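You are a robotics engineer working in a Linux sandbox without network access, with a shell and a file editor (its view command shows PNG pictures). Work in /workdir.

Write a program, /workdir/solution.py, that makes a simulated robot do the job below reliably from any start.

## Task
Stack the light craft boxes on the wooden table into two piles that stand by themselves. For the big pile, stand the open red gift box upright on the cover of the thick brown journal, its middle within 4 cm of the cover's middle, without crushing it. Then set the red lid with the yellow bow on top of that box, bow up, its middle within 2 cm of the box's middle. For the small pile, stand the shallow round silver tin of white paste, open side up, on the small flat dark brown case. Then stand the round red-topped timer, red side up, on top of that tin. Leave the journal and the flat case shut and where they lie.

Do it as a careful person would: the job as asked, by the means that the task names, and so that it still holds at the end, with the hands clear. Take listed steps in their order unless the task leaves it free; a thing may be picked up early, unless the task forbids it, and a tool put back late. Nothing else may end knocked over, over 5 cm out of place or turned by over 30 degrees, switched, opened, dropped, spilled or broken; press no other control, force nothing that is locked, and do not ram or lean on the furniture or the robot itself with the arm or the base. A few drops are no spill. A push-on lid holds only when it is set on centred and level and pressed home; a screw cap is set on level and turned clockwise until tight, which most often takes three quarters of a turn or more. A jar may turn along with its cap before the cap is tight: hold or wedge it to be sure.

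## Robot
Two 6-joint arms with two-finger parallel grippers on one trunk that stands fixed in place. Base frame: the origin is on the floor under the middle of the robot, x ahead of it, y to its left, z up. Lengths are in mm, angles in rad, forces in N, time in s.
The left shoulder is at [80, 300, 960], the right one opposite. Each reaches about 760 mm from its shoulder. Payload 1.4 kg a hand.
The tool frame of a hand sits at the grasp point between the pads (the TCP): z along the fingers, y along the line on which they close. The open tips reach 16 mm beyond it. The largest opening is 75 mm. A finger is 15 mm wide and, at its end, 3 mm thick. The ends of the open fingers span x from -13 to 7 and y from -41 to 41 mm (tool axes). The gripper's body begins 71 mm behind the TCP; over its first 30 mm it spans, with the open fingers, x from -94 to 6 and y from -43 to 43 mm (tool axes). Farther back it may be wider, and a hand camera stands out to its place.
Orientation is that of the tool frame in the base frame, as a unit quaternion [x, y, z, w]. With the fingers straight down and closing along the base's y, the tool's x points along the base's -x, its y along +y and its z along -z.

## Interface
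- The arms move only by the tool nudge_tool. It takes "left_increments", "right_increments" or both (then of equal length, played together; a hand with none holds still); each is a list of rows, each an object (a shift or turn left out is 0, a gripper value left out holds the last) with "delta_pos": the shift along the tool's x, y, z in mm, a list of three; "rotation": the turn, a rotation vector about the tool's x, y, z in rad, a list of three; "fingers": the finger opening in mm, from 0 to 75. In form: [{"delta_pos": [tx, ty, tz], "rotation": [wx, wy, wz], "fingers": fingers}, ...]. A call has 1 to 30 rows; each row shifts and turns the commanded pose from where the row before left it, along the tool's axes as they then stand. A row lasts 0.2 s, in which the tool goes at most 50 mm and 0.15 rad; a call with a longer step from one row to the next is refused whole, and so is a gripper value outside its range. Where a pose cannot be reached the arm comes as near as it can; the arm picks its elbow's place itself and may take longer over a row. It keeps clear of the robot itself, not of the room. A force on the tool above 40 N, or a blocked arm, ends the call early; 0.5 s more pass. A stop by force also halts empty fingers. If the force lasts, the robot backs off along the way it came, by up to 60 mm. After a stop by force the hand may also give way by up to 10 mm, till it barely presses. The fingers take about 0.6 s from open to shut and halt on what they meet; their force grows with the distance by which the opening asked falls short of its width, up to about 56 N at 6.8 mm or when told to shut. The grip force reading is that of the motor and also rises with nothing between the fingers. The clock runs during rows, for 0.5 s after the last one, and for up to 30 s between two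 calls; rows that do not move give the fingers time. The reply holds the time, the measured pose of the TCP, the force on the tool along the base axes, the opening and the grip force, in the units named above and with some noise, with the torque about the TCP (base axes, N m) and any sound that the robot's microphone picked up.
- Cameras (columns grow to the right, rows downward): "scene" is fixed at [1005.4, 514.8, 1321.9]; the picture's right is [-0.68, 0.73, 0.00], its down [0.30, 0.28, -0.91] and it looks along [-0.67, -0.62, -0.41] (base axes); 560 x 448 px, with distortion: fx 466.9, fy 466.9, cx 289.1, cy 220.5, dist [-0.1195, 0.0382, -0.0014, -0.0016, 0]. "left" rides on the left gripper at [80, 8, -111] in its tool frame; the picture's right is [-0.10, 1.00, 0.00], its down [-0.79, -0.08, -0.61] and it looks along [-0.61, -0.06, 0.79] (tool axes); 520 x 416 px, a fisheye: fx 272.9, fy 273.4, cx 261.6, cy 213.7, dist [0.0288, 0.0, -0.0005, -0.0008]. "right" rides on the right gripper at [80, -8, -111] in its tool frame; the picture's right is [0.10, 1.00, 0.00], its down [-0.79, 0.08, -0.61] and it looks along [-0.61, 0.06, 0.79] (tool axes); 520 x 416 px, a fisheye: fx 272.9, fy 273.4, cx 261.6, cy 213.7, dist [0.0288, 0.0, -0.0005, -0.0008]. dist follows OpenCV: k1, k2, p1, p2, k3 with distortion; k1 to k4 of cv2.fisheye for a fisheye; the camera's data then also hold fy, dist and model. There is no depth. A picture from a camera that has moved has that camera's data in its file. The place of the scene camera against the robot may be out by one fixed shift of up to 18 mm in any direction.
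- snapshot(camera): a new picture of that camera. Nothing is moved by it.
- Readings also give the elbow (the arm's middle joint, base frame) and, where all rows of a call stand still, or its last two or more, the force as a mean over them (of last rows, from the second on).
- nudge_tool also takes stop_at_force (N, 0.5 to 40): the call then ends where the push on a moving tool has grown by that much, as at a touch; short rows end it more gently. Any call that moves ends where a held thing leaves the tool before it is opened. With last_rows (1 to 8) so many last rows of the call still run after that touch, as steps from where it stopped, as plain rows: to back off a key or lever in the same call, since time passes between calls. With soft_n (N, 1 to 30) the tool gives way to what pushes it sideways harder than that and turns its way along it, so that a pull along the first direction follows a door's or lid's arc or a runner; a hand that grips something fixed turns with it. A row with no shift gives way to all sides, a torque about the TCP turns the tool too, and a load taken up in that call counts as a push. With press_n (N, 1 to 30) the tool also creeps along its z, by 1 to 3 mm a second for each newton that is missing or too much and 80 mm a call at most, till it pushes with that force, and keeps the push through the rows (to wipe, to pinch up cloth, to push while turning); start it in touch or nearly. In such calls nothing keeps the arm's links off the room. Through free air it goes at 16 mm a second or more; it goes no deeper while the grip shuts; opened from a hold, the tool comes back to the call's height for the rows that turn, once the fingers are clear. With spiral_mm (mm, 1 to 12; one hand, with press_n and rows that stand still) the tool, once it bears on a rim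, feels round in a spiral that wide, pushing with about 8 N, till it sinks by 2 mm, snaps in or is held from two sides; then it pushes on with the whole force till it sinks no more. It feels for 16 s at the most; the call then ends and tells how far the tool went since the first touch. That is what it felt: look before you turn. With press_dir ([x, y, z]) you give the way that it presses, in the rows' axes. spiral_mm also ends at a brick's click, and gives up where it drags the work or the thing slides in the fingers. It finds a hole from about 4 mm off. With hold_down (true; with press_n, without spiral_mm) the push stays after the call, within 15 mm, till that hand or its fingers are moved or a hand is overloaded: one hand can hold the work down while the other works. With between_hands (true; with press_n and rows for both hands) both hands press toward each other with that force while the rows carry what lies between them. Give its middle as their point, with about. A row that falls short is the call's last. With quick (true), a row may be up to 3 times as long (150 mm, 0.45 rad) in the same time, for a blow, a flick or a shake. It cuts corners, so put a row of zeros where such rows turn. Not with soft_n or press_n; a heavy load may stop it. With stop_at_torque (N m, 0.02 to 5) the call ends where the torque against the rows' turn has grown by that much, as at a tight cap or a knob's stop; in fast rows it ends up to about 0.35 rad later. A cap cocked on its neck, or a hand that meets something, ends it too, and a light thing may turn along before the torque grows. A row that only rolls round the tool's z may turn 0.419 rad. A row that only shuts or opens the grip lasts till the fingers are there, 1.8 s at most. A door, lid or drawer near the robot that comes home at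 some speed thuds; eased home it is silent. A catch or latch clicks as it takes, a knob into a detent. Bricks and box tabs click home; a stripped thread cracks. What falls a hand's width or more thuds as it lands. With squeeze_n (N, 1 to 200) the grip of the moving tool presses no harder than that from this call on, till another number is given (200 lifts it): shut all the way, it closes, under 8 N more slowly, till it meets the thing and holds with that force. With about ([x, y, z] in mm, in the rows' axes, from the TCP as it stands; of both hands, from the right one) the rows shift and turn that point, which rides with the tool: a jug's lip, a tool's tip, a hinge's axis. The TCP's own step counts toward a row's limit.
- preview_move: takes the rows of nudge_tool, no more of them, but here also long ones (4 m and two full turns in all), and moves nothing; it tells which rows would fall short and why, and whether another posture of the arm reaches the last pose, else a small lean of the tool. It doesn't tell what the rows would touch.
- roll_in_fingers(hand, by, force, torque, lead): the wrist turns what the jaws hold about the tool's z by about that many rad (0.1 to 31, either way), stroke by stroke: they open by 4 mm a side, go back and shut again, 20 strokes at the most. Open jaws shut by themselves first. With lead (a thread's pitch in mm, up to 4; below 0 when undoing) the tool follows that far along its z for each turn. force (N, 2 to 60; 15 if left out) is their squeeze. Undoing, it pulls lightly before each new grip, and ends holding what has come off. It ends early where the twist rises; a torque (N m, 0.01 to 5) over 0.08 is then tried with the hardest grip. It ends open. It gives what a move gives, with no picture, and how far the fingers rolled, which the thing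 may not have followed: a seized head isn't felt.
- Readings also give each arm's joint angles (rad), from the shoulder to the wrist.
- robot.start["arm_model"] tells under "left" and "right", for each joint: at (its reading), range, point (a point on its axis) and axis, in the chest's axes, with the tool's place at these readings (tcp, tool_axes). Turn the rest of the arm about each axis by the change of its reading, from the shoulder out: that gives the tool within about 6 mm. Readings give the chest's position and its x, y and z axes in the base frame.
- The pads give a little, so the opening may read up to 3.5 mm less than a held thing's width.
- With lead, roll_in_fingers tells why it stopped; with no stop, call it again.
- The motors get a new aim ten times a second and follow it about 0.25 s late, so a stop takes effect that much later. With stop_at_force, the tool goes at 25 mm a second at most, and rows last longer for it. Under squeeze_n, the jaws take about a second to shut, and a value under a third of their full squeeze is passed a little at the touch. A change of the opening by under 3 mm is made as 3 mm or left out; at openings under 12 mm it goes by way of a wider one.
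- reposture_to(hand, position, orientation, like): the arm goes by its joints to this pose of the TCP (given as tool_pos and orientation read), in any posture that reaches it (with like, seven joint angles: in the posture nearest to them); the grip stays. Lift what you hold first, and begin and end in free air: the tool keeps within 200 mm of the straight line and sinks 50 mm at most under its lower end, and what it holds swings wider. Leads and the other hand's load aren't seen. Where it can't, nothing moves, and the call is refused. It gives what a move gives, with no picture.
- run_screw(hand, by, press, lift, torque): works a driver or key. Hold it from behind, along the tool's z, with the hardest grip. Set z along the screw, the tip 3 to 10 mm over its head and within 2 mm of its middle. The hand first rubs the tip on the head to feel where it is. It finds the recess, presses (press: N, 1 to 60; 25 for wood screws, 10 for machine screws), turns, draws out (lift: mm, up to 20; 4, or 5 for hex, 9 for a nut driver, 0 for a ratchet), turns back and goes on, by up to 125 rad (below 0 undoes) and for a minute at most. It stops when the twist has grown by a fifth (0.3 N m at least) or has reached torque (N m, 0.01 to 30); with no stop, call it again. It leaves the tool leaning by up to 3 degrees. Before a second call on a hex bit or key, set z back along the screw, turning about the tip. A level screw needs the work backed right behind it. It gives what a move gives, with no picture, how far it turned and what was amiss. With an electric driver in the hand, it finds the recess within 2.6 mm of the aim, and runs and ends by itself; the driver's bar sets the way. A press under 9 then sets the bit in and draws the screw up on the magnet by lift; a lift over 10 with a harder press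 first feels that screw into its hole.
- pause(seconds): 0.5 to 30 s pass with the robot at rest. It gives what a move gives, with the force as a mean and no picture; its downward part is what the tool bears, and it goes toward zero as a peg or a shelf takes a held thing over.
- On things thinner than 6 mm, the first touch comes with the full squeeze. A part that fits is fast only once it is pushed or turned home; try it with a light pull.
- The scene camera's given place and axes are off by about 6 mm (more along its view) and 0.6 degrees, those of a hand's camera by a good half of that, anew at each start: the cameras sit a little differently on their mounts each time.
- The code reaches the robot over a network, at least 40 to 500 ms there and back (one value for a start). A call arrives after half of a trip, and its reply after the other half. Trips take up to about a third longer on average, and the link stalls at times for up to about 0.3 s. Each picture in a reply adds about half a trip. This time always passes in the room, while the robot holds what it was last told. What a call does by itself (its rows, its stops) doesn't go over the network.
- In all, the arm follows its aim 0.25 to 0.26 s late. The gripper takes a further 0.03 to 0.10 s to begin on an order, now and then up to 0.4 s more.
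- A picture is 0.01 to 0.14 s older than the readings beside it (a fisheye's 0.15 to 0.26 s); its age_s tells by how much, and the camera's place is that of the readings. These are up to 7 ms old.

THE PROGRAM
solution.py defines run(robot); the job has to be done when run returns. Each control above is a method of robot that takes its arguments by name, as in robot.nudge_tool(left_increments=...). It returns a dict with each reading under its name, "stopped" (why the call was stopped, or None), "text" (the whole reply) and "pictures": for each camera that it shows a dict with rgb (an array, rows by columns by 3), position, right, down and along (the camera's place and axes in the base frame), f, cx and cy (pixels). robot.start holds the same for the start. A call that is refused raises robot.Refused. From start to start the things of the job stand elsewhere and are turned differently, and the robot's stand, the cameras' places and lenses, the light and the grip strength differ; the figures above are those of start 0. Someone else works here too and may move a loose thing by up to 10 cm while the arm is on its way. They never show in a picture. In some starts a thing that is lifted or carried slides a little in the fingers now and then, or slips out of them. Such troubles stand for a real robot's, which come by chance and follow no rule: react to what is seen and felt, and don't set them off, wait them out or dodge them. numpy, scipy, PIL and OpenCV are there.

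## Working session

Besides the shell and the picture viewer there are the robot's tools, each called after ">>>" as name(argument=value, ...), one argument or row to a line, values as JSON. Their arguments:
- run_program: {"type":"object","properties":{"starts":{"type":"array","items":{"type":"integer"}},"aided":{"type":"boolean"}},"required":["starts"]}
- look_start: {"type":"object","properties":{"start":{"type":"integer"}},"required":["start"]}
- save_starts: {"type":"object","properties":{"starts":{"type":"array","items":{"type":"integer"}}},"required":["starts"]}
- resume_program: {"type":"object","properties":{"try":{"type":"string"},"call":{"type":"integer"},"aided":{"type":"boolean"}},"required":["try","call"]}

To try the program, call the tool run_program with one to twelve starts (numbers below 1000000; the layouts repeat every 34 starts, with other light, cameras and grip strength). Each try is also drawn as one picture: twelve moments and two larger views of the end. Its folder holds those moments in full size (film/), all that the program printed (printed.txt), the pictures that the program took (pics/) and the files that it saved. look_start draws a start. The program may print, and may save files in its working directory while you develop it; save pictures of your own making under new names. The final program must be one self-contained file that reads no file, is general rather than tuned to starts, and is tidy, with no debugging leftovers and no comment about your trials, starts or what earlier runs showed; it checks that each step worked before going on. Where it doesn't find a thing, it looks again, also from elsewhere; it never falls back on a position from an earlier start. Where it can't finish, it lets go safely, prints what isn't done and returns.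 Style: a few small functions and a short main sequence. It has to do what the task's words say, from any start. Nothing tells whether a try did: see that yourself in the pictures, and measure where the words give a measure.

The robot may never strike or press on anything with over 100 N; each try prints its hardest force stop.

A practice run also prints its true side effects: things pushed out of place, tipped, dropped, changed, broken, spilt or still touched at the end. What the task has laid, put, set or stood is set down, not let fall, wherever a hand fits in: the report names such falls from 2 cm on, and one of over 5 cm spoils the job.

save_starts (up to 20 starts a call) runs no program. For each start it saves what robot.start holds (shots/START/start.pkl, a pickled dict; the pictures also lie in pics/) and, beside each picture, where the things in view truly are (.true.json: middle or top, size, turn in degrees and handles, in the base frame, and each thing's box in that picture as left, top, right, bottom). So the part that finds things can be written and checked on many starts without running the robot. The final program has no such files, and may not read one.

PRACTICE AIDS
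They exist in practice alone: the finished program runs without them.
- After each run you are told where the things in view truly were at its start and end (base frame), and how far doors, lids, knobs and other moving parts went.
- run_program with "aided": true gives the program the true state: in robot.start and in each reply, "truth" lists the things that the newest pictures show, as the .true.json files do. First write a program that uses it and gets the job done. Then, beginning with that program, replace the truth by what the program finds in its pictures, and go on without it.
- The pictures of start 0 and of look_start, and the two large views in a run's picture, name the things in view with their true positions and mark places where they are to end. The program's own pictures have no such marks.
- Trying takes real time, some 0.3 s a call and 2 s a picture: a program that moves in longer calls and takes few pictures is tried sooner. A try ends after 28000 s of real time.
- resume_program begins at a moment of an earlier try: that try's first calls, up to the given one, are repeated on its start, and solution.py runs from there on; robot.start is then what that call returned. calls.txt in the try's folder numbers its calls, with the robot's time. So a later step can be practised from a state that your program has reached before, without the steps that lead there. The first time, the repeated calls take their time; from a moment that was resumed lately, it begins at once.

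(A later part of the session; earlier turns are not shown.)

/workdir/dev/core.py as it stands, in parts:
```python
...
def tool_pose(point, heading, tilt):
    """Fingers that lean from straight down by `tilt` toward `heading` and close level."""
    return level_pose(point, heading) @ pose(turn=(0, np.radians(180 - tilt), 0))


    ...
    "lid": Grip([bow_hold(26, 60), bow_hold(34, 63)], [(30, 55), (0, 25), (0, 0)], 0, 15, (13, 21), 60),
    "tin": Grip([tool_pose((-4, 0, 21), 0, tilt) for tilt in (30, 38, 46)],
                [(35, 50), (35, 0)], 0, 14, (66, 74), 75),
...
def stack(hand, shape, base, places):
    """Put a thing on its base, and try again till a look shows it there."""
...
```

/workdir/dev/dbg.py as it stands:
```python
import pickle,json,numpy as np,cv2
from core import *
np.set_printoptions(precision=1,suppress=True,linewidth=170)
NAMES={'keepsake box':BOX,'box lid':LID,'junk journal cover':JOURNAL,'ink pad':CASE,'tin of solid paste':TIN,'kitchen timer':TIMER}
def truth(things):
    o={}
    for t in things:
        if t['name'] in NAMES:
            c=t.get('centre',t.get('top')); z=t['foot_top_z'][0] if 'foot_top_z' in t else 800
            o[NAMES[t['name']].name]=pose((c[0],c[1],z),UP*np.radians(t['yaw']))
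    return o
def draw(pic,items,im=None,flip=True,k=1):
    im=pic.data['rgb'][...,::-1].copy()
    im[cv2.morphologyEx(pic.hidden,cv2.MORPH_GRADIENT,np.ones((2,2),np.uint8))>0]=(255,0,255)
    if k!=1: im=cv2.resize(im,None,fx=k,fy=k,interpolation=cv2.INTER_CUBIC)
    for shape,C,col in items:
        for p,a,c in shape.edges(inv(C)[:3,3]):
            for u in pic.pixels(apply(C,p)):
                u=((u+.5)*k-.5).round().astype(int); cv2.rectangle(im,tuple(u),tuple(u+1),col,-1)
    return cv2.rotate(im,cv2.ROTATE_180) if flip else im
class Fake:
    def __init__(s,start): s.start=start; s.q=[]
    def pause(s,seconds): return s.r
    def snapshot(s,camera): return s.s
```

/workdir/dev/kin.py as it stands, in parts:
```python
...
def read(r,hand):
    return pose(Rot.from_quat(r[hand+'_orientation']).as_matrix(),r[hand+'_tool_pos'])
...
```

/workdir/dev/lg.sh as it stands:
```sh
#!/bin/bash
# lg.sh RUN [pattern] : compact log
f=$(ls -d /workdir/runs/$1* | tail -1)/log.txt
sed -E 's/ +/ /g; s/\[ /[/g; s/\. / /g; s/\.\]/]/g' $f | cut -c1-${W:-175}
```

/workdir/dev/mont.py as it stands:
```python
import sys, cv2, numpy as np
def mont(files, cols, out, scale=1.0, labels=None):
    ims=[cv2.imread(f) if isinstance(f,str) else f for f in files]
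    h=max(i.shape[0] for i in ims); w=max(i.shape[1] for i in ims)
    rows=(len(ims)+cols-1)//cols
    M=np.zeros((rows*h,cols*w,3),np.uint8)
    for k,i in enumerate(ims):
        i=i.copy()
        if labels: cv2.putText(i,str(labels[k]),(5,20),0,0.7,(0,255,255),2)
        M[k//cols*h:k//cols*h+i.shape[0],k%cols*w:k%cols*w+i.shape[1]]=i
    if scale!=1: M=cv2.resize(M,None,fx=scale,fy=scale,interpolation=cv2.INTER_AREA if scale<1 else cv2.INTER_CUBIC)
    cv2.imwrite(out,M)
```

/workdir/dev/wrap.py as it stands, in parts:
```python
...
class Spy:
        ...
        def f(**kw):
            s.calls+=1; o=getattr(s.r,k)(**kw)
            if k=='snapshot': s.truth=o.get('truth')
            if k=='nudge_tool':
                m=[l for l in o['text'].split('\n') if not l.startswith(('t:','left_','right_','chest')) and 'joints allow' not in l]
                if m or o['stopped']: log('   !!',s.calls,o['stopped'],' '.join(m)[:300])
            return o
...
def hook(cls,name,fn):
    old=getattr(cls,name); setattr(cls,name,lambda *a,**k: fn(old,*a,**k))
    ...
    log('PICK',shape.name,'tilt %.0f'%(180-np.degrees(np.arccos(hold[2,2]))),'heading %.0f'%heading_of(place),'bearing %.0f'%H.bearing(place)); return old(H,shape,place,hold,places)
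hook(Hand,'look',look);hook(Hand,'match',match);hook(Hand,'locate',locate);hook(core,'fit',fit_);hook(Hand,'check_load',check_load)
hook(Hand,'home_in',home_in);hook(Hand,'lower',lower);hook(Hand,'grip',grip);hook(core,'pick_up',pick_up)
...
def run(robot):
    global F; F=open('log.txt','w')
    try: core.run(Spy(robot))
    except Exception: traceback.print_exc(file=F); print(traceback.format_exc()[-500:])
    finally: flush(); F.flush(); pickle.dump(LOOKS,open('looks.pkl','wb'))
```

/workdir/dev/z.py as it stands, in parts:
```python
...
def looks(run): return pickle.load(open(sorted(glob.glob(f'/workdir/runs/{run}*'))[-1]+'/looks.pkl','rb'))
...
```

>>> run_program(
  starts=[8],
  aided=true,
)

```text
start 8: the program ran to its end; ended at 14 s after 7 calls; force stops 0; side effects: none; picture: runs/015_start8/film.png
truly, at the start (base frame, mm): keepsake box middle [442.0, -335.0, 848.0], turned -65.0 degrees; junk journal cover top [736.0, -145.0, 837.0], turned 88.0 degrees; box lid middle [473.0, -75.0, 826.0], turned 15.0 degrees; tin of solid paste middle [416.0, 69.0, 812.0], turned 168.0 degrees; ink pad middle [514.0, 97.0, 807.0], turned -89.0 degrees; kitchen timer middle [480.0, 214.0, 817.0], turned 154.0 degrees; dial middle [480.0, 214.0, 848.0], turned to 0.0 degrees (shut 0.0, open 355.0); ink pad lid middle [514.0, 97.0, 814.0], turned to -0.0 degrees (shut 0.0, open 180.0); wooden clapper middle [498.0, 630.0, 821.0], turned -90.0 degrees
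truly, at the end (base frame, mm): keepsake box middle [442.0, -335.0, 848.0], turned -65.0 degrees; junk journal cover top [736.0, -145.0, 837.0], turned 88.0 degrees; box lid middle [473.0, -75.0, 826.0], turned 15.0 degrees; tin of solid paste middle [416.0, 69.0, 812.0], turned 168.0 degrees; ink pad middle [514.0, 97.0, 807.0], turned -89.0 degrees; kitchen timer middle [480.0, 214.0, 817.0], turned 154.0 degrees; journal cover middle [736.0, -145.0, 836.0], turned to -0.0 degrees (shut 0.0, open 115.0); junk journal middle [736.0, -142.0, 817.0], turned 88.0 degrees; filling cup middle [710.0, -379.0, 847.0], turned 90.0 degrees; trigger middle [860.0, -307.0, 950.0], turned to -0.0 degrees (shut 0.0, open 17.0); water sprayer middle [867.0, -326.0, 897.0], turned -70.0 degrees; ink pad lid middle [514.0, 97.0, 814.0], turned to -0.0 degrees (shut 0.0, open 180.0); dial middle [480.0, 214.0, 848.0], turned to 0.0 degrees (shut 0.0, open 355.0)
truly, parts that move: dial turns from 0 (shut) to 355 (open) degrees: 0 at the start, 0 to 0 on the way, 0 at the end; ink pad lid turns from 0 (shut) to 180 (open) degrees: -0 at the start, -0 to -0 on the way, -0 at the end; journal cover turns from 0 (shut) to 115 (open) degrees: -0 at the start, -0 to -0 on the way, -0 at the end; trigger turns from 0 (shut) to 17 (open) degrees: -0 at the start, -0 to -0 on the way, -0 at the end
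y", line 514, in locate_near
    return self.locate(picture, shape, [pose((x, y, 0)) @ guess for x, y in steps], loose, seen)
           ~~~~~~~~~~~^^^^^^^^^^^^^^^^^^^^^^^^^^^^^^^^^^^^^^^^^^^^^^^^^^^^^^^^^^^^^^^^^^^^^^^^^^
  File "/workdir/dev/wrap.py", line 24, in <lambda>
    old=getattr(cls,name); setattr(cls,name,lambda *a,**k: fn(old,*a,**k))
                                                           ~~^^^^^^^^^^^^
TypeError: locate() takes from 5 to 6 positional arguments but 7 were given
```

```bash
cd /workdir/dev; sed -i 's/def locate(old,H,pic,shape,guesses,loose=False,\*\*k):/def locate(old,H,pic,shape,guesses,loose=False,*a,**k):/; s/o=old(H,pic,shape,guesses,loose,\*\*k)/o=old(H,pic,shape,guesses,loose,*a,**k)/' wrap.py; grep -n "loose" wrap.py | cut -c1-140
```

```text
33:def match(old,H,pic,shape,guess,loose=False):
34:    o=old(H,pic,shape,guess,loose); RES.append((o,guess,o[1].values[6:]@inv(H.doubt)@o[1].values[6:])); return o
35:def locate(old,H,pic,shape,guesses,loose=False,*a,**k):
36:    RES.clear(); e=H.error.copy(); guesses=list(guesses); o=old(H,pic,shape,guesses,loose,*a,**k)
38:    LOOKS[-1]['fits'].append((shape.name,guesses,loose,o))
42:        log('  ',shape.name,'loose'*loose,o[:3,3],rpy(o),'d',(o-guesses[0])[:2,3] if len(guesses)==9 else 'S',txt,'err',np.r_[np.degrees(
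46:        log('  ',shape.name,'loose'*loose,'NONE',len(guesses),T[:3,3],txt)
```

>>> run_program(
  starts=[8],
  aided=true,
)

```text
start 8: the program ran to its end; ended at 382 s after 353 calls; force stops 0; side effects: none; picture: runs/016_start8/film.png
truly, at the start (base frame, mm): keepsake box middle [442.0, -335.0, 848.0], turned -65.0 degrees; junk journal cover top [736.0, -145.0, 837.0], turned 88.0 degrees; box lid middle [473.0, -75.0, 826.0], turned 15.0 degrees; tin of solid paste middle [416.0, 69.0, 812.0], turned 168.0 degrees; ink pad middle [514.0, 97.0, 807.0], turned -89.0 degrees; kitchen timer middle [480.0, 214.0, 817.0], turned 154.0 degrees; dial middle [480.0, 214.0, 848.0], turned to 0.0 degrees (shut 0.0, open 355.0); ink pad lid middle [514.0, 97.0, 814.0], turned to -0.0 degrees (shut 0.0, open 180.0); wooden clapper middle [498.0, 630.0, 821.0], turned -90.0 degrees
truly, at the end (base frame, mm): keepsake box middle [718.0, -143.0, 886.0], turned -80.0 degrees; box lid middle [719.0, -142.0, 934.0], turned 10.0 degrees; tin of solid paste middle [516.0, 101.0, 828.0], turned 169.0 degrees; ink pad middle [515.0, 97.0, 807.0], turned -89.0 degrees; kitchen timer middle [517.0, 101.0, 853.0], turned 140.0 degrees; dial middle [517.0, 101.0, 884.0], turned to 0.0 degrees (shut 0.0, open 355.0); ink pad lid middle [515.0, 97.0, 814.0], turned to -0.0 degrees (shut 0.0, open 180.0)
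truly, parts that move: dial turns from 0 (shut) to 355 (open) degrees: 0 at the start, 0 to 0 on the way, 0 at the end; ink pad lid turns from 0 (shut) to 180 (open) degrees: -0 at the start, -0 to -0 on the way, -0 at the end; journal cover turns from 0 (shut) to 115 (open) degrees: -0 at the start, -0 to -0 on the way, -0 at the end; trigger turns from 0 (shut) to 17 (open) degrees: -0 at the start, -0 to -0 on the way, -0 at the end; filler flap turns from 0 (shut) to 125 (open) degrees: 0 at the start, 0 to 0 on the way, 0 at the end; spray button slides from 0 (shut) to 5 (open) mm: -0 at the start, -0 to -0 on the way, -0 at the end; steam dial turns from 0 (shut) to 120 (open) degrees: 0 at the start, 0 to 0 on the way, 0 at the end; heat dial turns from 0 (shut) to 270 (open) degrees: 0 at the start, 0 to 0 on the way, 0 at the end
Trying again: the lid does not sit right in the fingers.
Trying again: the lid is no longer where it was.
Trying again: something is in the left hand's way.
Trying again: something is in the left hand's way.
Trying again: something is in the left hand's way.
Trying again: something is in the left hand's way.
```

```bash
cd /workdir/dev; ./lg.sh 016 | head -120
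```

```text
look 1 note_things right call 4 t6 [297.6 -215.2 1097 ] w 75.1
 T e box [442, -335] y-65 t0 z800 | x lid [473, -75] y15 t0 z800
 lid [481.8 -82.2 800 ] [-0 0 14.3] d S 0.97/1.00/0 0.97/1.00/1 0.77/1.00/0 err [-0.7 -0.3 0.1 0.2 0.1 0.3]
 box [438.1 -336.8 800 ] [-0 -0 23.8] d S 0.96/1.00/3 0.95/1.00/2 0.92/1.00/2 err [-0.3 -0.7 0.6 1.2 0.7 1.9]
 timer [489.9 217.4 800 ] [0 0 -0] d S 1.00/1.00/0 0.51/1.00/0 0.47/1.00/0 err [-0.5 -0.6 0.7 1.2 0.6 1.7]
 tin [421.7 70.8 800 ] [0 -0 0] d S 0.93/1.00/0 0.68/1.00/0 0.61/1.00/0 err [-0.4 -0.6 0.6 1.2 0.6 1.8]
 case [519.6 96.5 800 ] [0 -0 89.3] d S 0.98/1.00/0 0.46/1.00/0 0.44/1.00/0 err [-0.5 -0.6 0.7 1.2 0.6 1.7]
 journal [735.3 -155.1 800 ] [0 -0 86.5] d S 0.84/1.00/0 0.84/1.00/0 0.84/1.00/0 err [-0.5 -0.5 0.6 1.1 0.6 1.5]
look 2 find right call 7 t13 [635 -170.2 921.9] w 75.1
 T e box [442, -335] y-65 t0 z800 | x lid [473, -75] y15 t0 z800
 journal [741 -141.9 800 ] [0 -0 86.9] d [5.8 13.2] 0.97/0.97/2 0.97/0.97/2 0.97/0.97/2 err [0.8 -1.2 0.2 1.1 0.1 1.6]
look 3 find right call 10 t18 [403.1 -326 994.7] w 75.1
 T e box [442, -335] y-65 t0 z800 | x lid [473, -75] y15 t0 z800
 box [442.5 -333.2 800 ] [-0 -0 24.8] d [4.4 3.6] 0.99/0.97/1 0.98/0.97/1 0.98/0.97/1 err [0.7 -0.9 0.2 1.4 0.1 1.2]
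PICK box tilt 64 heading 25 bearing -5
look 4 pick_up right call 13 t22 [347.9 -306.2 944.8] w 75.1
 T e box [442, -335] y-65 t0 z800 | x lid [473, -75] y15 t0 z800
 box [450.9 -334 800 ] [-0 -0 22.7] d [8.4 -0.8] 1.00/0.65/0 1.00/0.65/0 1.00/0.65/1 err [0.7 -1 0.2 1.5 -0.4 1.4]
 home 1 miss [0.7 0 0.2] turn 0.5 lead [-1.5 0.4 -3 ] slack 354
look 5 pick_up right call 17 t27 [413 -280.6 889 ] w 75.1
 T e box [442, -335] y-65 t0 z800 | x lid [473, -75] y15 t0 z800
 box [453.5 -327.5 800 ] [-0 -0 26.1] d [2.6 6.5] 1.00/0.45/1 1.00/0.45/1 1.00/0.44/1 err [0.6 -1.1 0.3 1.6 -0.8 -0.1]
 home 3 miss [-0.3 0.5 -1 ] turn 0.4 lead [1.6 -0.5 2.1] slack 346
 grip (1.5, 8) 2.6 27.9 call 22
look 6 sight right call 27 t38 [529.7 -262 1022.3] w 2.6
 T e box [511, -330] y-99 t16 z916 | x lid [473, -75] y15 t0 z800
 load box [0.1 0.8 -0.9] [0.6 0 0.5] 1.00/0.34 at [508.2 -323.1 933.6] [-0.1 16.1 -9.5]
 journal [741.5 -140 800 ] [0 -0 87.8] d [0.5 1.9] 0.92/1.00/0 0.92/1.00/0 0.92/1.00/0 err [0.5 -1.1 0.2 1.6 -0.6 -0 ]
look 7 put_box right call 30 t44 [719 -76.1 947.4] w 2.6
 T e box [730, -144] y-84 t1 z855 | x lid [473, -75] y15 t0 z800
 load box [-0.1 0.1 -0.3] [-0.1 -0.3 -0 ] 1.00/0.34 at [738.2 -138 859.1] [0.1 0 5 ]
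 home 1 miss [0 1.2 -0.5] turn 0.3 lead [2.1 -2.6 0.6] slack 11
 lower 10 miss [4.8 1.4 2.8] lead [-4.9 -2.5 -15.6] call 41
look 8 find right call 47 t60 [644.8 -155.5 1004.8] w 74.4
 T e box [734, -143] y-82 t0 z837 | x lid [473, -75] y15 t0 z800
 box [738 -138.9 837 ] [0 -0 7.8] d [-3.5 1 ] 0.99/0.91/0 0.99/0.91/0 0.99/0.91/0 err [0.4 -1 0.3 1.5 -0.7 0.9]
look 9 find right call 50 t62 [641.3 -155.9 996.2] w 74.4
 T e box [734, -143] y-82 t0 z837 | x lid [473, -75] y15 t0 z800
 box [737.4 -139.4 837 ] [0 -0 8.1] d [-0.7 -0.4] 1.00/1.00/1 1.00/1.00/0 1.00/1.00/1 err [0.4 -1 0.5 1.4 -0.8 1.2]
look 10 find right call 53 t66 [448.1 -92.8 947.2] w 74.4
 T e box [734, -143] y-82 t0 z837 | x lid [473, -75] y15 t0 z800
 lid [473.7 -70.8 800 ] [0 0 15.3] d [-8.1 11.4] 0.99/0.99/1 0.99/0.99/1 0.99/0.99/1 err [0.4 -0.9 0.4 1.2 -0.8 0.5]
PICK lid tilt 60 heading 15 bearing 29
look 11 pick_up right call 56 t70 [421.8 -88.8 901.1] w 74.4
 T e box [734, -143] y-82 t0 z837 | x lid [473, -75] y15 t0 z800
 lid [478.1 -67.9 800.1] [0 0 14.5] d [4.5 2.9] 0.94/0.89/1 0.94/0.89/1 0.94/0.89/1 err [0.4 -1 0.4 1.2 -1 -0.8]
 home 1 miss [0.8 1 1 ] turn 0.5 lead [-2.3 -3.2 -3.7] slack 270
look 12 pick_up right call 60 t74 [454.8 -77 850 ] w 74.4
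 T e box [734, -143] y-82 t0 z837 | x lid [473, -75] y15 t0 z800
 lid [479 -69.3 800 ] [0 0.1 14.2] d [0.8 -1.4] 0.92/0.98/1 0.92/0.98/1 0.92/0.98/1 err [0.3 -0.9 0.2 1.2 -1 -0.5]
 home 1 miss [0.4 -0.5 0.4] turn 0.4 lead [-2.6 -2.2 -3.6] slack 270
 grip (0, 15) 16.6 14.7 call 63
 home 2 miss [-0.3 -0.5 -1.4] turn 0.3 lead [2.3 -1.4 -3.8] slack 44
look 13 sight right call 70 t88 [700.1 -139.6 999.1] w 16.6
 T e box [734, -143] y-82 t0 z837 | x lid [723, -136] y9 t8 z938
 load lid [0.5 -0.6 1.8] [-0.3 1.5 0.3] 0.91/0.99 at [730.5 -135.4 950.7] [-4.8 -4.4 8.1]
 box [739.6 -140.1 837 ] [0 -0 8.2] d [2.2 -0.7] 1.00/0.46/0 1.00/0.46/0 1.00/0.46/0 err [0.4 -0.7 -0 1.2 -1 0.1]
 home 5 miss [0.5 -1.3 0.8] turn 0.3 lead [0.2 0.5 15 ] slack 47
 home 3 miss [0.1 -1 1.5] turn 0.5 lead [0.3 0.2 7.3] slack 55
 home 6 miss [1.1 -0.4 1.4] turn 0.4 lead [-3.7 -3.4 -21.3] slack 47
 lower 6 miss [6 2.1 15.7] lead [-17.6 -9 -44.7] call 91
 home 2 miss [0.2 0.1 -0.4] turn 0.4 lead [-1.6 2.7 16.7] slack 47
look 14 sight right call 96 t111 [701.2 -139.1 1001.4] w 16.3
 T e box [714, -145] y-81 t0 z837 | x lid [718, -140] y9 t9 z934
 load lid [0.6 -0.8 -3.9] [0.1 1.7 -0.5] 0.11/1.00 at [732.8 -135 953.8] [-5.3 -5.8 8.5]
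 lower 12 miss [8.2 3.4 2.4] lead [-16 -6.5 -24.7] call 109
PRINT Trying again: the lid does not sit right in the fingers.
look 15 find right call 118 t137 [442.3 -82.1 954.5] w 74.4
 T e box [714, -145] y-81 t0 z837 | x lid [489, -72] y14 t0 z800
 lid [491.7 -70.3 800 ] [0 0.1 14.1] d [12.7 -1 ] 1.00/0.97/0 0.99/0.97/0 0.99/0.97/0 err [0.3 -0.7 -0 1.1 -1 0.1]
PICK lid tilt 60 heading 14 bearing 28
look 16 pick_up right call 121 t141 [440.4 -86.6 906 ] w 74.4
 T e box [714, -145] y-81 t0 z837 | x lid [523, -161] y18 t0 z800
 lid NONE 9 [504.3 -83.4 800 ] 0.30/0.82/0 0.31/0.78/0 0.30/0.82/0
PRINT Trying again: the lid is no longer where it was.
look 17 find right call 127 t148 [452.8 -81.2 954.2] w 74.4
 T e box [714, -145] y-81 t0 z837 | x lid [523, -161] y18 t0 z800
 lid NONE 9 [502.2 -82.2 800 ] 0.35/0.97/0 0.34/0.97/0 0.34/0.97/0
 lid [526.2 -158.2 800 ] [-0 -0 17.7] d S 0.97/0.97/0 0.74/0.96/0 0.56/0.97/0 err [0.3 -0.7 -0 1.2 -1 0.2]
look 18 find right call 130 t151 [486.4 -162.8 950 ] w 74.4
 T e box [714, -145] y-81 t0 z837 | x lid [523, -161] y18 t0 z800
 lid [526.9 -158.1 800 ] [-0 0 18] d [0.7 0.1] 0.99/0.96/0 0.99/0.96/0 0.99/0.96/0 err [0.3 -0.8 -0.1 1.4 -1 0.3]
PICK lid tilt 60 heading 18 bearing 17
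look 19 pick_up right call 133 t155 [475.3 -176.9 901.4] w 74.4
 T e box [714, -145] y-81 t0 z837 | x lid [523, -161] y18 t0 z800
 lid [531.1 -156.7 800 ] [-0 0 17.3] d [4.2 1.4] 0.97/0.89/0 0.97/0.89/0 0.97/0.89/0 err [0.3 -0.8 -0.1 1.4 -0.9 -0.2]
 home 1 miss [0.7 -0.8 0.1] turn 0.5 lead [-3.8 -0.3 -4.1] slack 255
look 20 pick_up right call 137 t159 [507.9 -167.9 849.1] w 74.4
 T e box [714, -145] y-81 t0 z837 | x lid [523, -161] y18 t0 z800
 lid [529.4 -154.6 800 ] [-0 0 17.3] d [-1.7 2.1] 0.94/0.95/0 0.93/0.95/0 0.93/0.95/0 err [0.2 -0.6 -0.2 1.4 -0.9 0.4]
 home 1 miss [-0.8 -1.5 -1.6] turn 0.4 lead [-2.3 0 -1.6] slack 254
 grip (0, 15) 16.6 14.3 call 140
 home 2 miss [-0.4 0.9 -0.8] turn 0.2 lead [0.3 1.1 -3.3] slack 41
look 21 sight right call 147 t173 [700.8 -138.9 997.3] w 16.6
 T e box [714, -145] y-81 t0 z837 | x lid [725, -140] y9 t7 z938
 load lid [0.4 -0.3 0.5] [-0 0.1 -0.1] 0.86/0.96 at [732.3 -134.3 952.5] [-5 -5.8 8.5]
 box [718 -137.1 837.1] [0 -0 8.9] d [-21.6 2.9] 0.99/0.47/1 0.99/0.47/0 0.97/0.47/0 err [0.4 -0.4 -0.4 1.4 -0.9 1 ]
 home 3 miss [-0.6 -0.3 -0.5] turn 0.5 lead [-1.5 1.5 12.5] slack 61
 home 6 miss [-0.1 0.2 2.7] turn 0.6 lead [-0.3 1.1 -1.7] slack 67
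 home 2 miss [-0.3 0.3 -0.8] turn 0.1 lead [1.5 -1.7 -0.4] slack 57
 lower 12 miss [4.6 0.9 -2.1] lead [-7.3 -2.7 -27.1] call 171
look 22 find right call 177 t200 [624.1 -157.5 1025 ] w 75.1
 T e box [718, -143] y-80 t0 z837 | x lid [719, -142] y10 t0 z908
 lid [724.5 -135.9 908.1] [0 -0 10] d [4.2 2.9] 0.77/1.00/0 0.77/1.00/0 0.77/1.00/0 err [0.3 -0.4 -0.5 1.4 -0.9 1.2]
look 23 note_things left call 180 t205 [298.6 213.7 1100.7] w 75.1
 T paste [416, 69] y168 t0 z800 | timer [480, 214] y154 t0 z800
 timer [468.5 223.2 800 ] [0 0 0] d S 1.00/1.00/1 0.34/1.00/0 0.34/0.95/0 err [-1.2 -0.6 0.1 -0.1 -0.1 0.6]
 tin [404.1 79.2 800 ] [0 0 0] d S 0.95/1.00/0 0.53/1.00/0 0.50/1.00/0 err [-1.4 -0.7 0.2 -0.2 -0.2 0.8]
 case [500 108 800] [0 -0 89.7] d S 1.00/1.00/0 0.62/0.87/0 0.59/0.71/0 err [-1.7 -0.6 0.2 -0.1 -0.1 0.5]
look 24 find left call 183 t210 [461.9 113.7 943.5] w 75.1
 T paste [416, 69] y168 t0 z800 | timer [480, 214] y154 t0 z800
 case [519.5 97 800 ] [0 -0 89.8] d [19.5 -10.9] 0.80/1.00/2 0.80/1.00/2 0.50/1.00/1 err [-0.5 -0.8 -0.6 -0.2 -0.4 -0.5]
look 25 find left call 186 t213 [369.1 86.2 945.9] w 75.1
 T paste [416, 69] y168 t0 z800 | timer [480, 214] y154 t0 z800
 tin [422.6 73 800 ] [0 0 0] d [18.5 -6.2] 1.00/1.00/0 1.00/1.00/0 1.00/1.00/0 err [-0.7 -0.7 -0.6 -0.1 -0.4 -0.4]
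PICK tin tilt 30 heading -30 bearing -32
look 26 pick_up left call 189 t216 [388.7 89.9 876.3] w 75.1
 T paste [416, 69] y168 t0 z800 | timer [480, 214] y154 t0 z800
 tin [429 71.3 800 ] [-0 0 -30] d [6.3 -1.7] 0.98/1.00/0 0.98/1.00/0 0.98/1.00/0 err [-0.8 -0.6 -0.9 -0.1 -0.3 -0.7]
 home 1 miss [-0.8 -1.2 0.2] turn 0.2 lead [0.9 3.1 -4 ] slack 211
```

View /workdir/runs/016_start8/film.png

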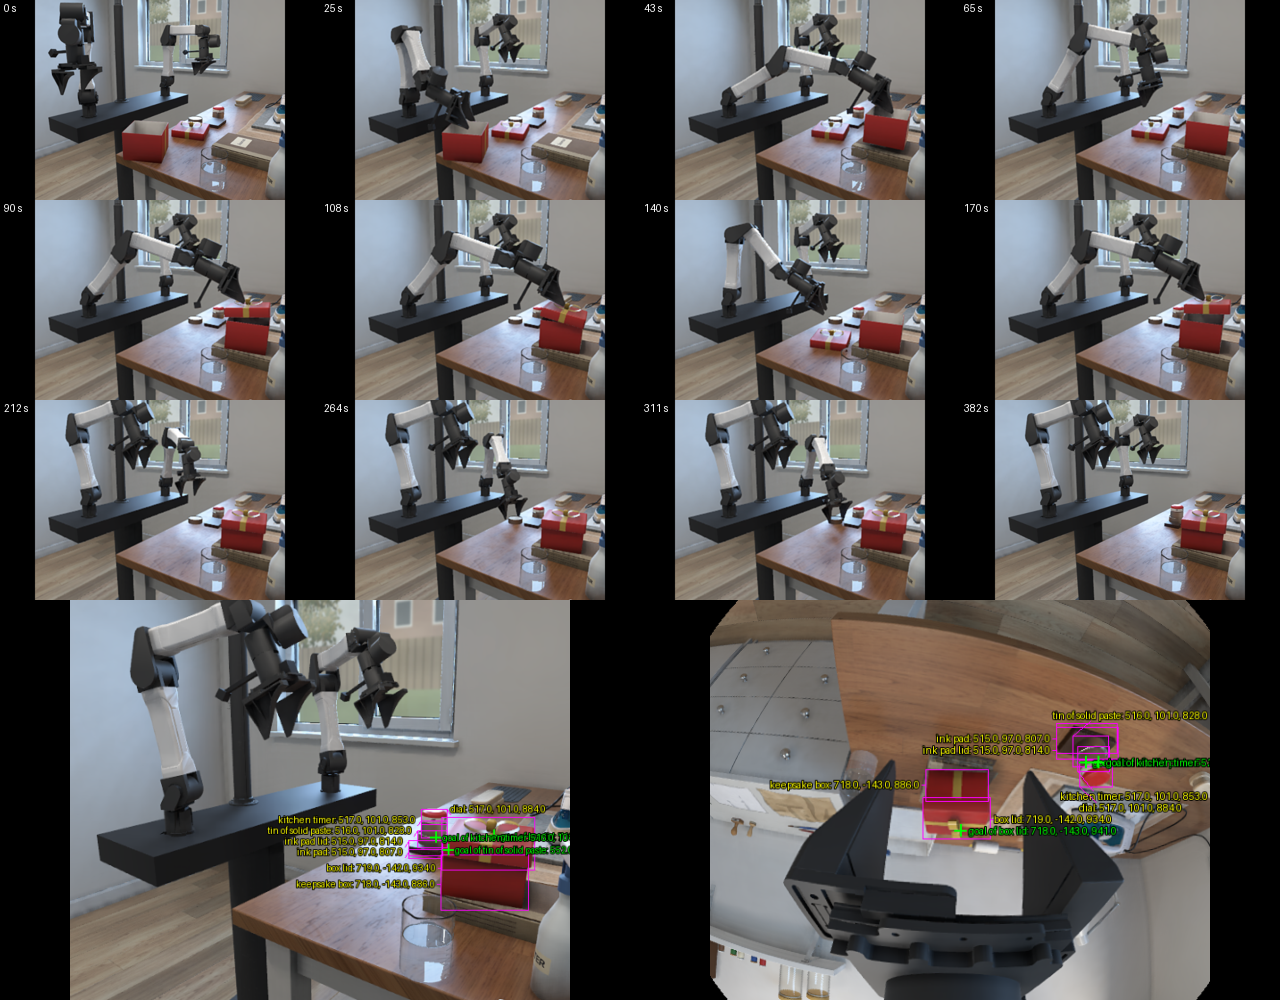

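```bash
cd /workdir/dev; ./lg.sh 016 | sed -n 121,150p; ./lg.sh 016 | tail -42;  python z.py 016 13,14,21,22 2
```

```text
look 27 pick_up left call 193 t219 [394.4 89.7 821.1] w 75.1
 T paste [416, 69] y168 t0 z800 | timer [480, 214] y154 t0 z800
 tin [432.5 67.5 800 ] [-0 0 -30] d [3.5 -3.8] 0.90/1.00/0 0.90/1.00/0 0.90/1.00/1 err [-1.1 -0.3 -1.3 -0.1 -0.3 -1.1]
 home 6 miss [-3.2 1.9 -0.6] turn 1.4 lead [18.3 -9 -3.2] slack 201
 home 2 miss [-32 17.5 0.9] turn 9.9 lead [2.7 -2.2 -0.2] slack 164
PRINT Trying again: something is in the left hand's way.
look 28 find left call 208 t236 [395.5 79.6 950.6] w 75.1
 T paste [416, 69] y168 t0 z800 | timer [480, 214] y154 t0 z800
 tin [425.1 71.5 800 ] [-0 0 -30] d [-7.4 4 ] 1.00/1.00/0 1.00/1.00/0 0.99/1.00/0 err [-1.1 -0.2 -1.3 -0.1 -0.3 -1 ]
PICK tin tilt 30 heading -30 bearing -32
look 29 pick_up left call 211 t238 [392.5 89.5 877.3] w 75.1
 T paste [416, 69] y168 t0 z800 | timer [480, 214] y154 t0 z800
 tin [429.3 71.3 800 ] [-0 0 -30] d [4.2 -0.1] 0.98/1.00/0 0.98/1.00/0 0.98/1.00/0 err [-1.1 -0.2 -1.3 -0.1 -0.3 -1.1]
 home 1 miss [-1.2 -0.1 -0.7] turn 0.2 lead [1.4 1.2 -4.1] slack 209
look 30 pick_up left call 215 t242 [394.3 90.7 820.3] w 75.1
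 T paste [416, 69] y168 t0 z800 | timer [480, 214] y154 t0 z800
 tin [434 67.6 800 ] [-0 0 -30] d [4.7 -3.7] 0.92/1.00/0 0.92/1.00/0 0.90/1.00/0 err [-1.1 -0.2 -1.5 -0.1 -0.4 -1.3]
 home 6 miss [-2.5 1.5 -0.4] turn 1.3 lead [20.7 -8.6 -4.3] slack 201
 home 2 miss [-31.9 16.7 1.1] turn 9.6 lead [3.1 -1.9 -0.2] slack 164
PRINT Trying again: something is in the left hand's way.
look 31 find left call 230 t259 [396.4 76.9 949.3] w 75.1
 T paste [416, 69] y168 t0 z800 | timer [480, 214] y154 t0 z800
 tin [426.2 71 800 ] [-0 0 -30] d [-7.8 3.4] 1.00/1.00/0 1.00/1.00/0 1.00/1.00/0 err [-1 -0.2 -1.5 -0 -0.4 -1.3]
PICK tin tilt 30 heading -30 bearing -32
look 32 pick_up left call 233 t262 [391.1 87.9 876.3] w 75.1
 T paste [416, 69] y168 t0 z800 | timer [480, 214] y154 t0 z800
 tin [430.2 70.8 800 ] [-0 0 -30] d [4 -0.1] 0.98/1.00/0 0.98/1.00/0 0.98/1.00/0 err [-1 -0.2 -1.5 -0 -0.4 -1.3]
 home 1 miss [-0.2 -0.8 0.6] turn 0.2 lead [-0.4 2 -5.2] slack 209
look 33 pick_up left call 237 t265 [396.5 90.1 821.7] w 75.1
 T paste [416, 69] y168 t0 z800 | timer [480, 214] y154 t0 z800
 grip (0, 14) 71.4 13.6 call 287
look 40 sight left call 292 t322 [511 101.1 884.8] w 71.4
 T paste [494, 100] y168 t0 z863 | timer [480, 214] y154 t0 z800
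 load tin [0.4 -0.6 -0.1] [-0.6 -0.4 0.4] 1.00/0.70 at [512.9 99.7 864 ] [0.6 0.4 -30.1]
 case [528.2 102.3 800 ] [0 -0 90.4] d [8.7 5.2] 0.78/0.72/1 0.78/0.72/1 0.78/0.72/1 err [-0.6 -0.3 -2 0.1 -0.7 -1.2]
look 41 put_round left call 295 t324 [522.8 104 852.5] w 71.4
 T paste [505, 104] y168 t0 z833 | timer [480, 214] y154 t0 z800
 load tin [0.2 -0.2 -0.1] [-0.3 -0 0.2] 1.00/0.70 at [524.5 102.6 831.7] [0.6 0.1 -29.4]
 home 3 miss [0.7 -0.3 -0.7] turn 0.2 lead [6.2 -1 1.6] slack 91
 lower 8 miss [4.9 -1.5 -0.5] lead [-2 1 -12.2] call 306
look 42 find left call 312 t340 [492.5 106.2 968.6] w 75.1
 T paste [514, 102] y169 t0 z816 | timer [480, 214] y154 t0 z800
 tin [526.5 104 815.1] [0 0 -29.6] d [-1.7 1.7] 1.00/1.00/0 1.00/1.00/0 1.00/1.00/0 err [-0.5 -0.4 -2 0.2 -0.7 -1.3]
look 43 find left call 315 t342 [490.7 107.1 964.2] w 75.1
 T paste [514, 102] y169 t0 z816 | timer [480, 214] y154 t0 z800
 tin [526.6 104.3 815.1] [-0 0 -29.6] d [0.1 0.3] 1.00/1.00/0 1.00/1.00/0 1.00/1.00/0 err [-0.4 -0.4 -2 0.3 -0.8 -1.5]
look 44 find left call 318 t345 [433.4 216.9 971.9] w 75.1
 T paste [514, 102] y169 t0 z816 | timer [480, 214] y154 t0 z800
 timer [488.2 217.6 800 ] [0 0 -0] d [19.7 -5.6] 0.94/1.00/0 0.94/1.00/0 0.94/1.00/0 err [-0.5 -0.3 -2 0.3 -0.8 -1.5]
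PICK timer tilt 30 heading -15 bearing -11
look 45 pick_up left call 321 t348 [451.9 225.8 896.1] w 75.1
 T paste [514, 102] y169 t0 z816 | timer [480, 214] y154 t0 z800
 timer [492.3 215.8 800 ] [-0 0 -15] d [4 -1.8] 0.95/1.00/1 0.95/1.00/1 0.94/1.00/1 err [-0.5 -0.4 -2.1 0.3 -0.8 -0.7]
 home 1 miss [0.5 -0.7 0.8] turn 0.4 lead [-0.8 1.6 -4.9] slack 202
look 46 pick_up left call 325 t352 [455.1 225.3 830.7] w 75.1
 T paste [514, 102] y169 t0 z816 | timer [480, 214] y154 t0 z800
 timer [496 214.9 800 ] [-0 0 -15] d [3.7 -0.8] 0.92/1.00/0 0.92/1.00/0 0.92/1.00/0 err [-0.5 -0.4 -2.2 0.3 -0.7 -0.1]
 home 2 miss [0.5 0.2 -0.8] turn 0.1 lead [1.7 0.6 -0.7] slack 195
 home 0 miss [0.3 1 0.6] turn 0.3 lead [1.4 -0.3 -1.5] slack 162
 grip (0, 14) 61.0 18.0 call 329
look 47 sight left call 334 t363 [516.3 111.5 912.7] w 61.0
 T paste [514, 102] y169 t0 z816 | timer [504, 110] y140 t1 z879
 load timer [-0.2 0.1 -0.2] [0.1 0.2 -0.1] 1.00/0.67 at [518.7 109.2 882 ] [-0.6 1.5 -28.9]
 tin [529.6 101.3 815.1] [-0 0 -29.6] d [3 -2.9] 0.95/0.65/0 0.93/0.65/0 0.93/0.65/0 err [-0.5 -0.3 -2.2 0.3 -0.7 0.1]
look 48 put_round left call 337 t366 [520.3 107.2 879.7] w 61.0
 T paste [514, 102] y169 t0 z816 | timer [508, 105] y140 t1 z847
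 load timer [0 0 0] [0 0.1 -0 ] 1.00/0.67 at [523 104.9 849.1] [-0.2 1 -29.2]
 home 2 miss [0 -0.2 -1.5] turn 0.6 lead [8.1 -4.2 5 ] slack 82
 lower 7 miss [3.1 -0.4 1.5] lead [2.5 -3.4 -8.2] call 346
look 49 find left call 352 t380 [472.7 114 995.3] w 75.1
 T paste [516, 101] y169 t0 z816 | timer [517, 101] y140 t0 z836
 timer [530.3 103.1 836.1] [-0 0 -29.6] d [0.7 1.7] 1.00/1.00/0 1.00/1.00/0 1.00/1.00/0 err [-0.4 -0.3 -2.2 0.3 -0.7 0.2]
13 box 1.00/0.46 [ 739.6 -140.   837.1]
the lid does not sit right in the fingers
21 box 0.99/0.47 [ 717.9 -137.1  837.1]
22 lid 0.77/1.00 [ 724.6 -135.9  908. ]
```

View /workdir/dev/m.png

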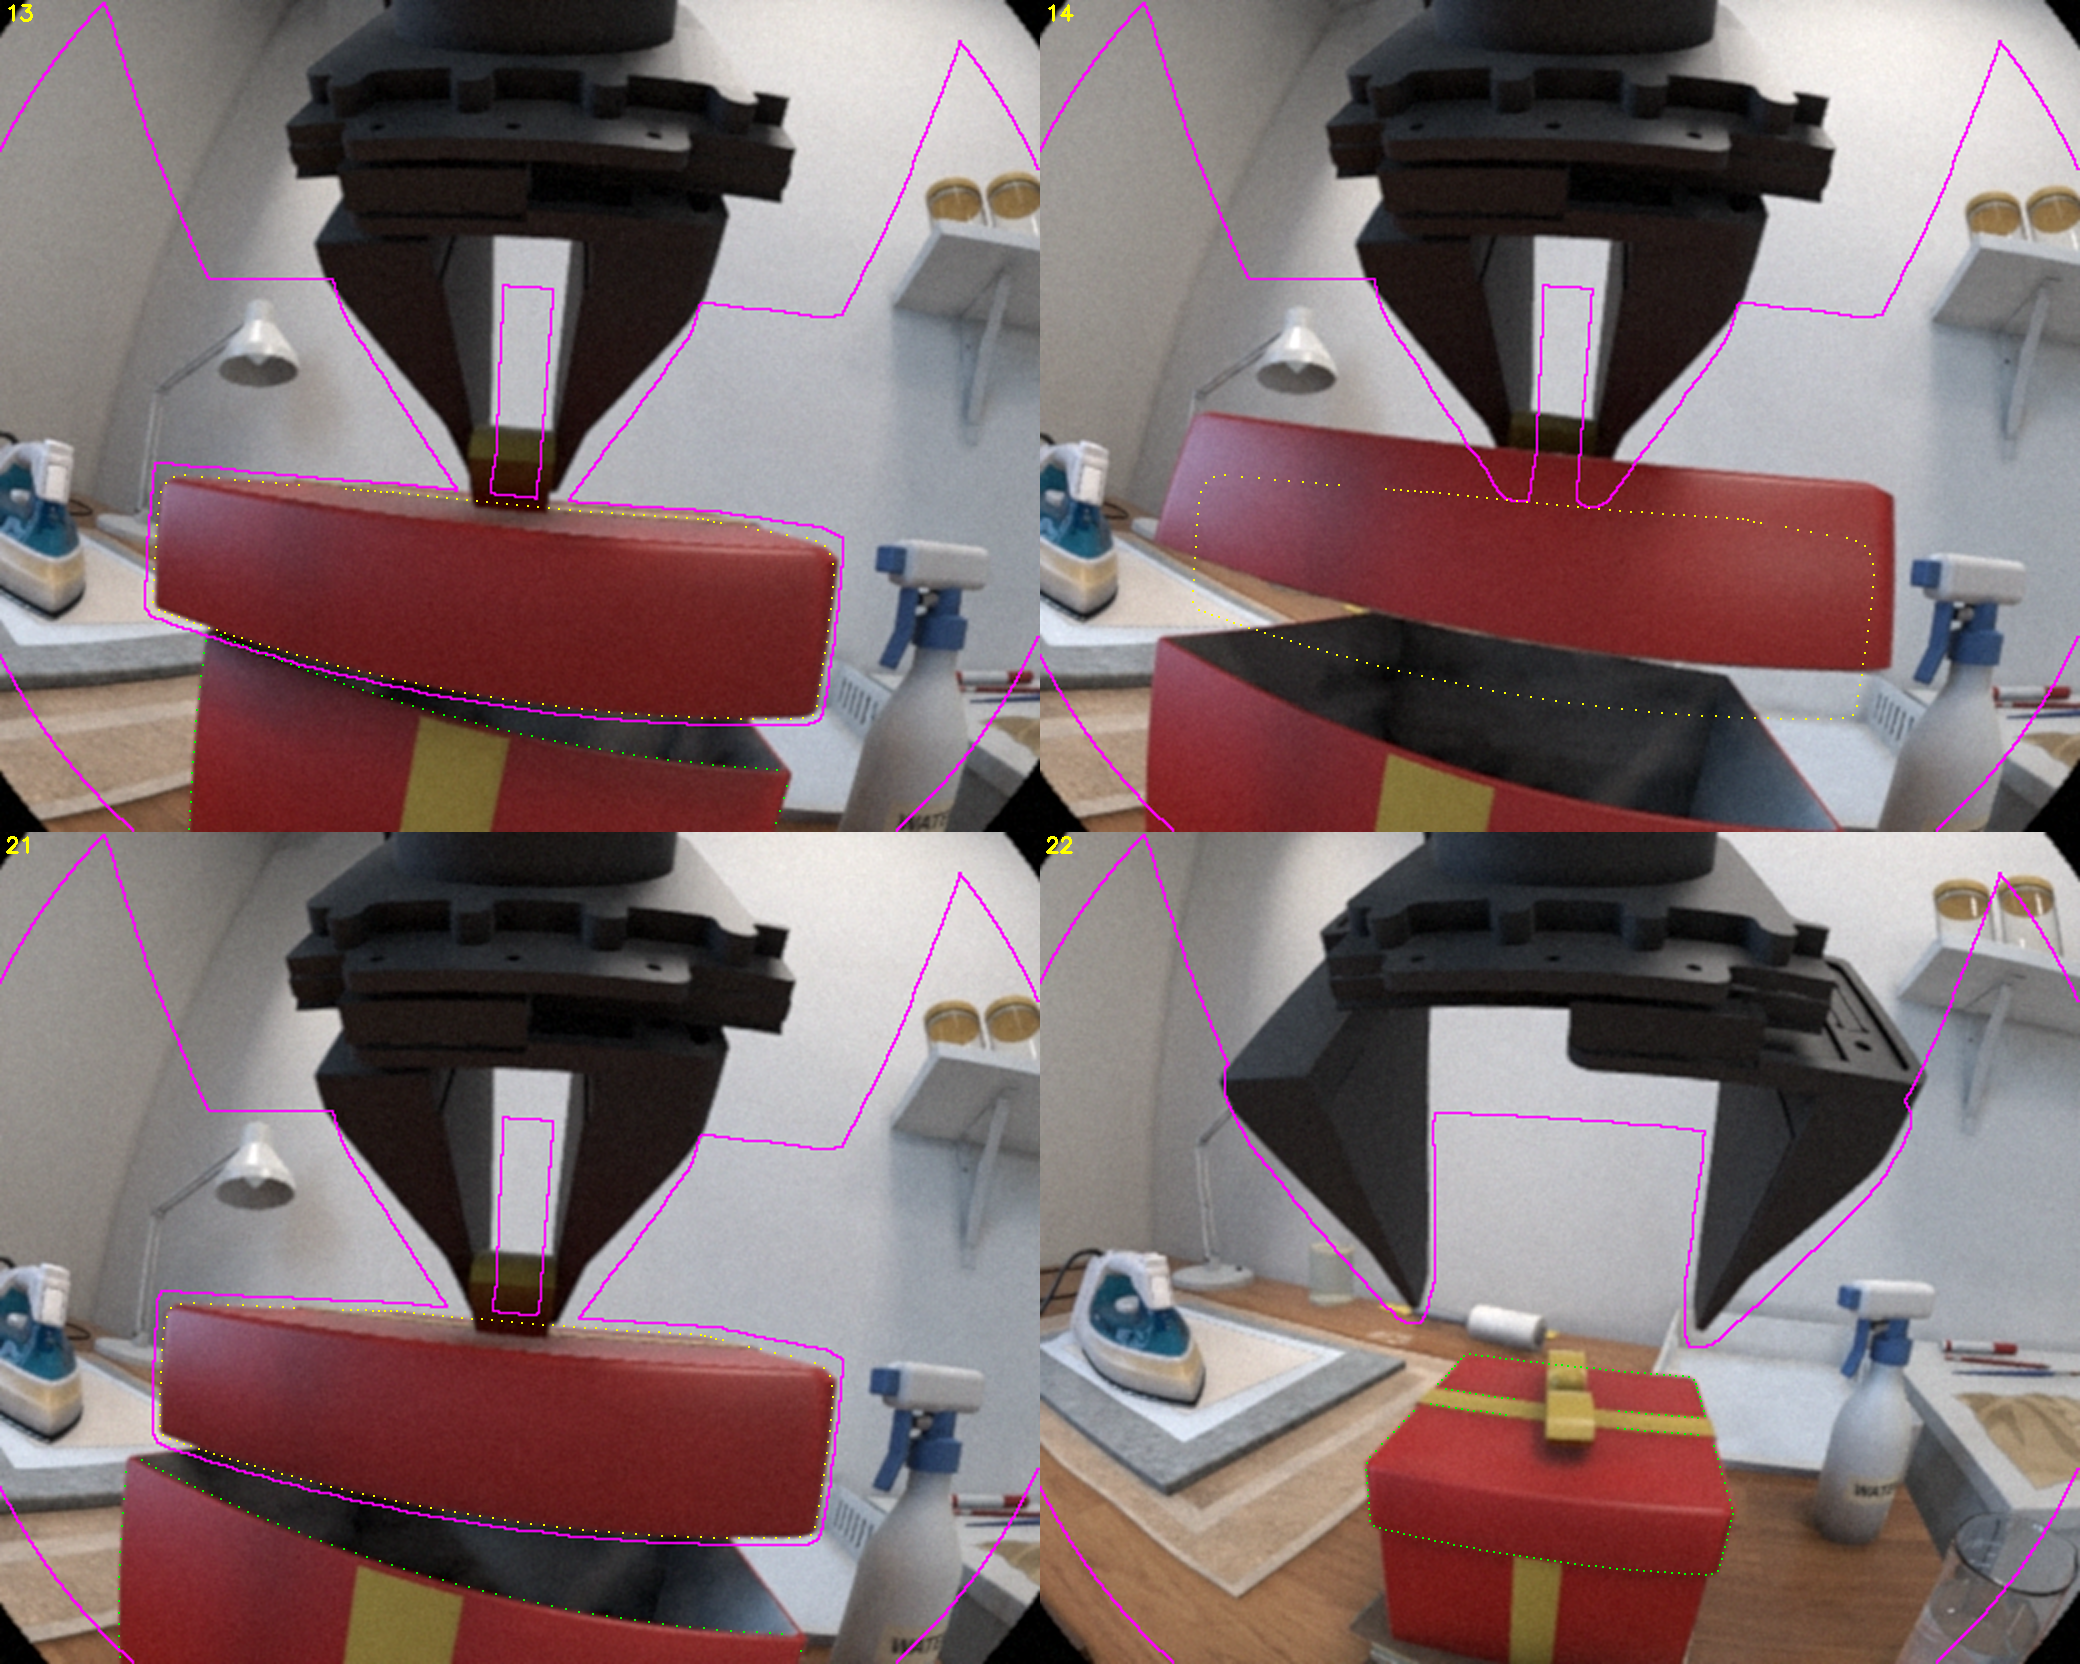

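```bash
cd /workdir/dev; python - <<'E'
w=open('wrap.py').read()
w=w.replace("hook(Hand,'look',look);","""MOVES=[]
def send(old,H,rows,**k):
    before=H.reading
    try: return old(H,rows,**k)
    finally: MOVES.append(dict(hand=H.name,call=H.robot.calls,before=before,command=H.command.copy(),reading=H.reading,q=H.reply[H.name+'_joint angles'],f=H.reply[H.name+'_ft_force'],load=H.load and H.load.name,rows=len(rows),by=[f.function for f in inspect.stack()[2:7]]))
hook(Hand,'send',send)
hook(Hand,'look',look);""")
w=w.replace("pickle.dump(LOOKS,open('looks.pkl','wb'))","pickle.dump(LOOKS,open('looks.pkl','wb')); pickle.dump(MOVES,open('moves.pkl','wb'))")
open('wrap.py','w').write(w)
s=open('core.py').read()
s=s.replace("tool_pose((-4, 0, 21), 0, tilt)","tool_pose((-4, 0, 26), 0, tilt)")
open('core.py','w').write(s)
E
python -c "
import pickle;L=pickle.load(open('../runs/016_start8/looks.pkl','rb'));print(L[0]['reply'].keys())"
```

```text
dict_keys(['stopped', 't', 'left_tool_pos', 'left_orientation', 'left_ft_force', 'left_mean force', 'left_ft_torque', 'left_grip_width', 'left_grasp_force', 'left_joint angles', 'left_elbow', 'right_tool_pos', 'right_orientation', 'right_ft_force', 'right_mean force', 'right_ft_torque', 'right_grip_width', 'right_grasp_force', 'right_joint angles', 'right_elbow', 'chest position', 'chest axes', 'truth', 'pictures'])
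```

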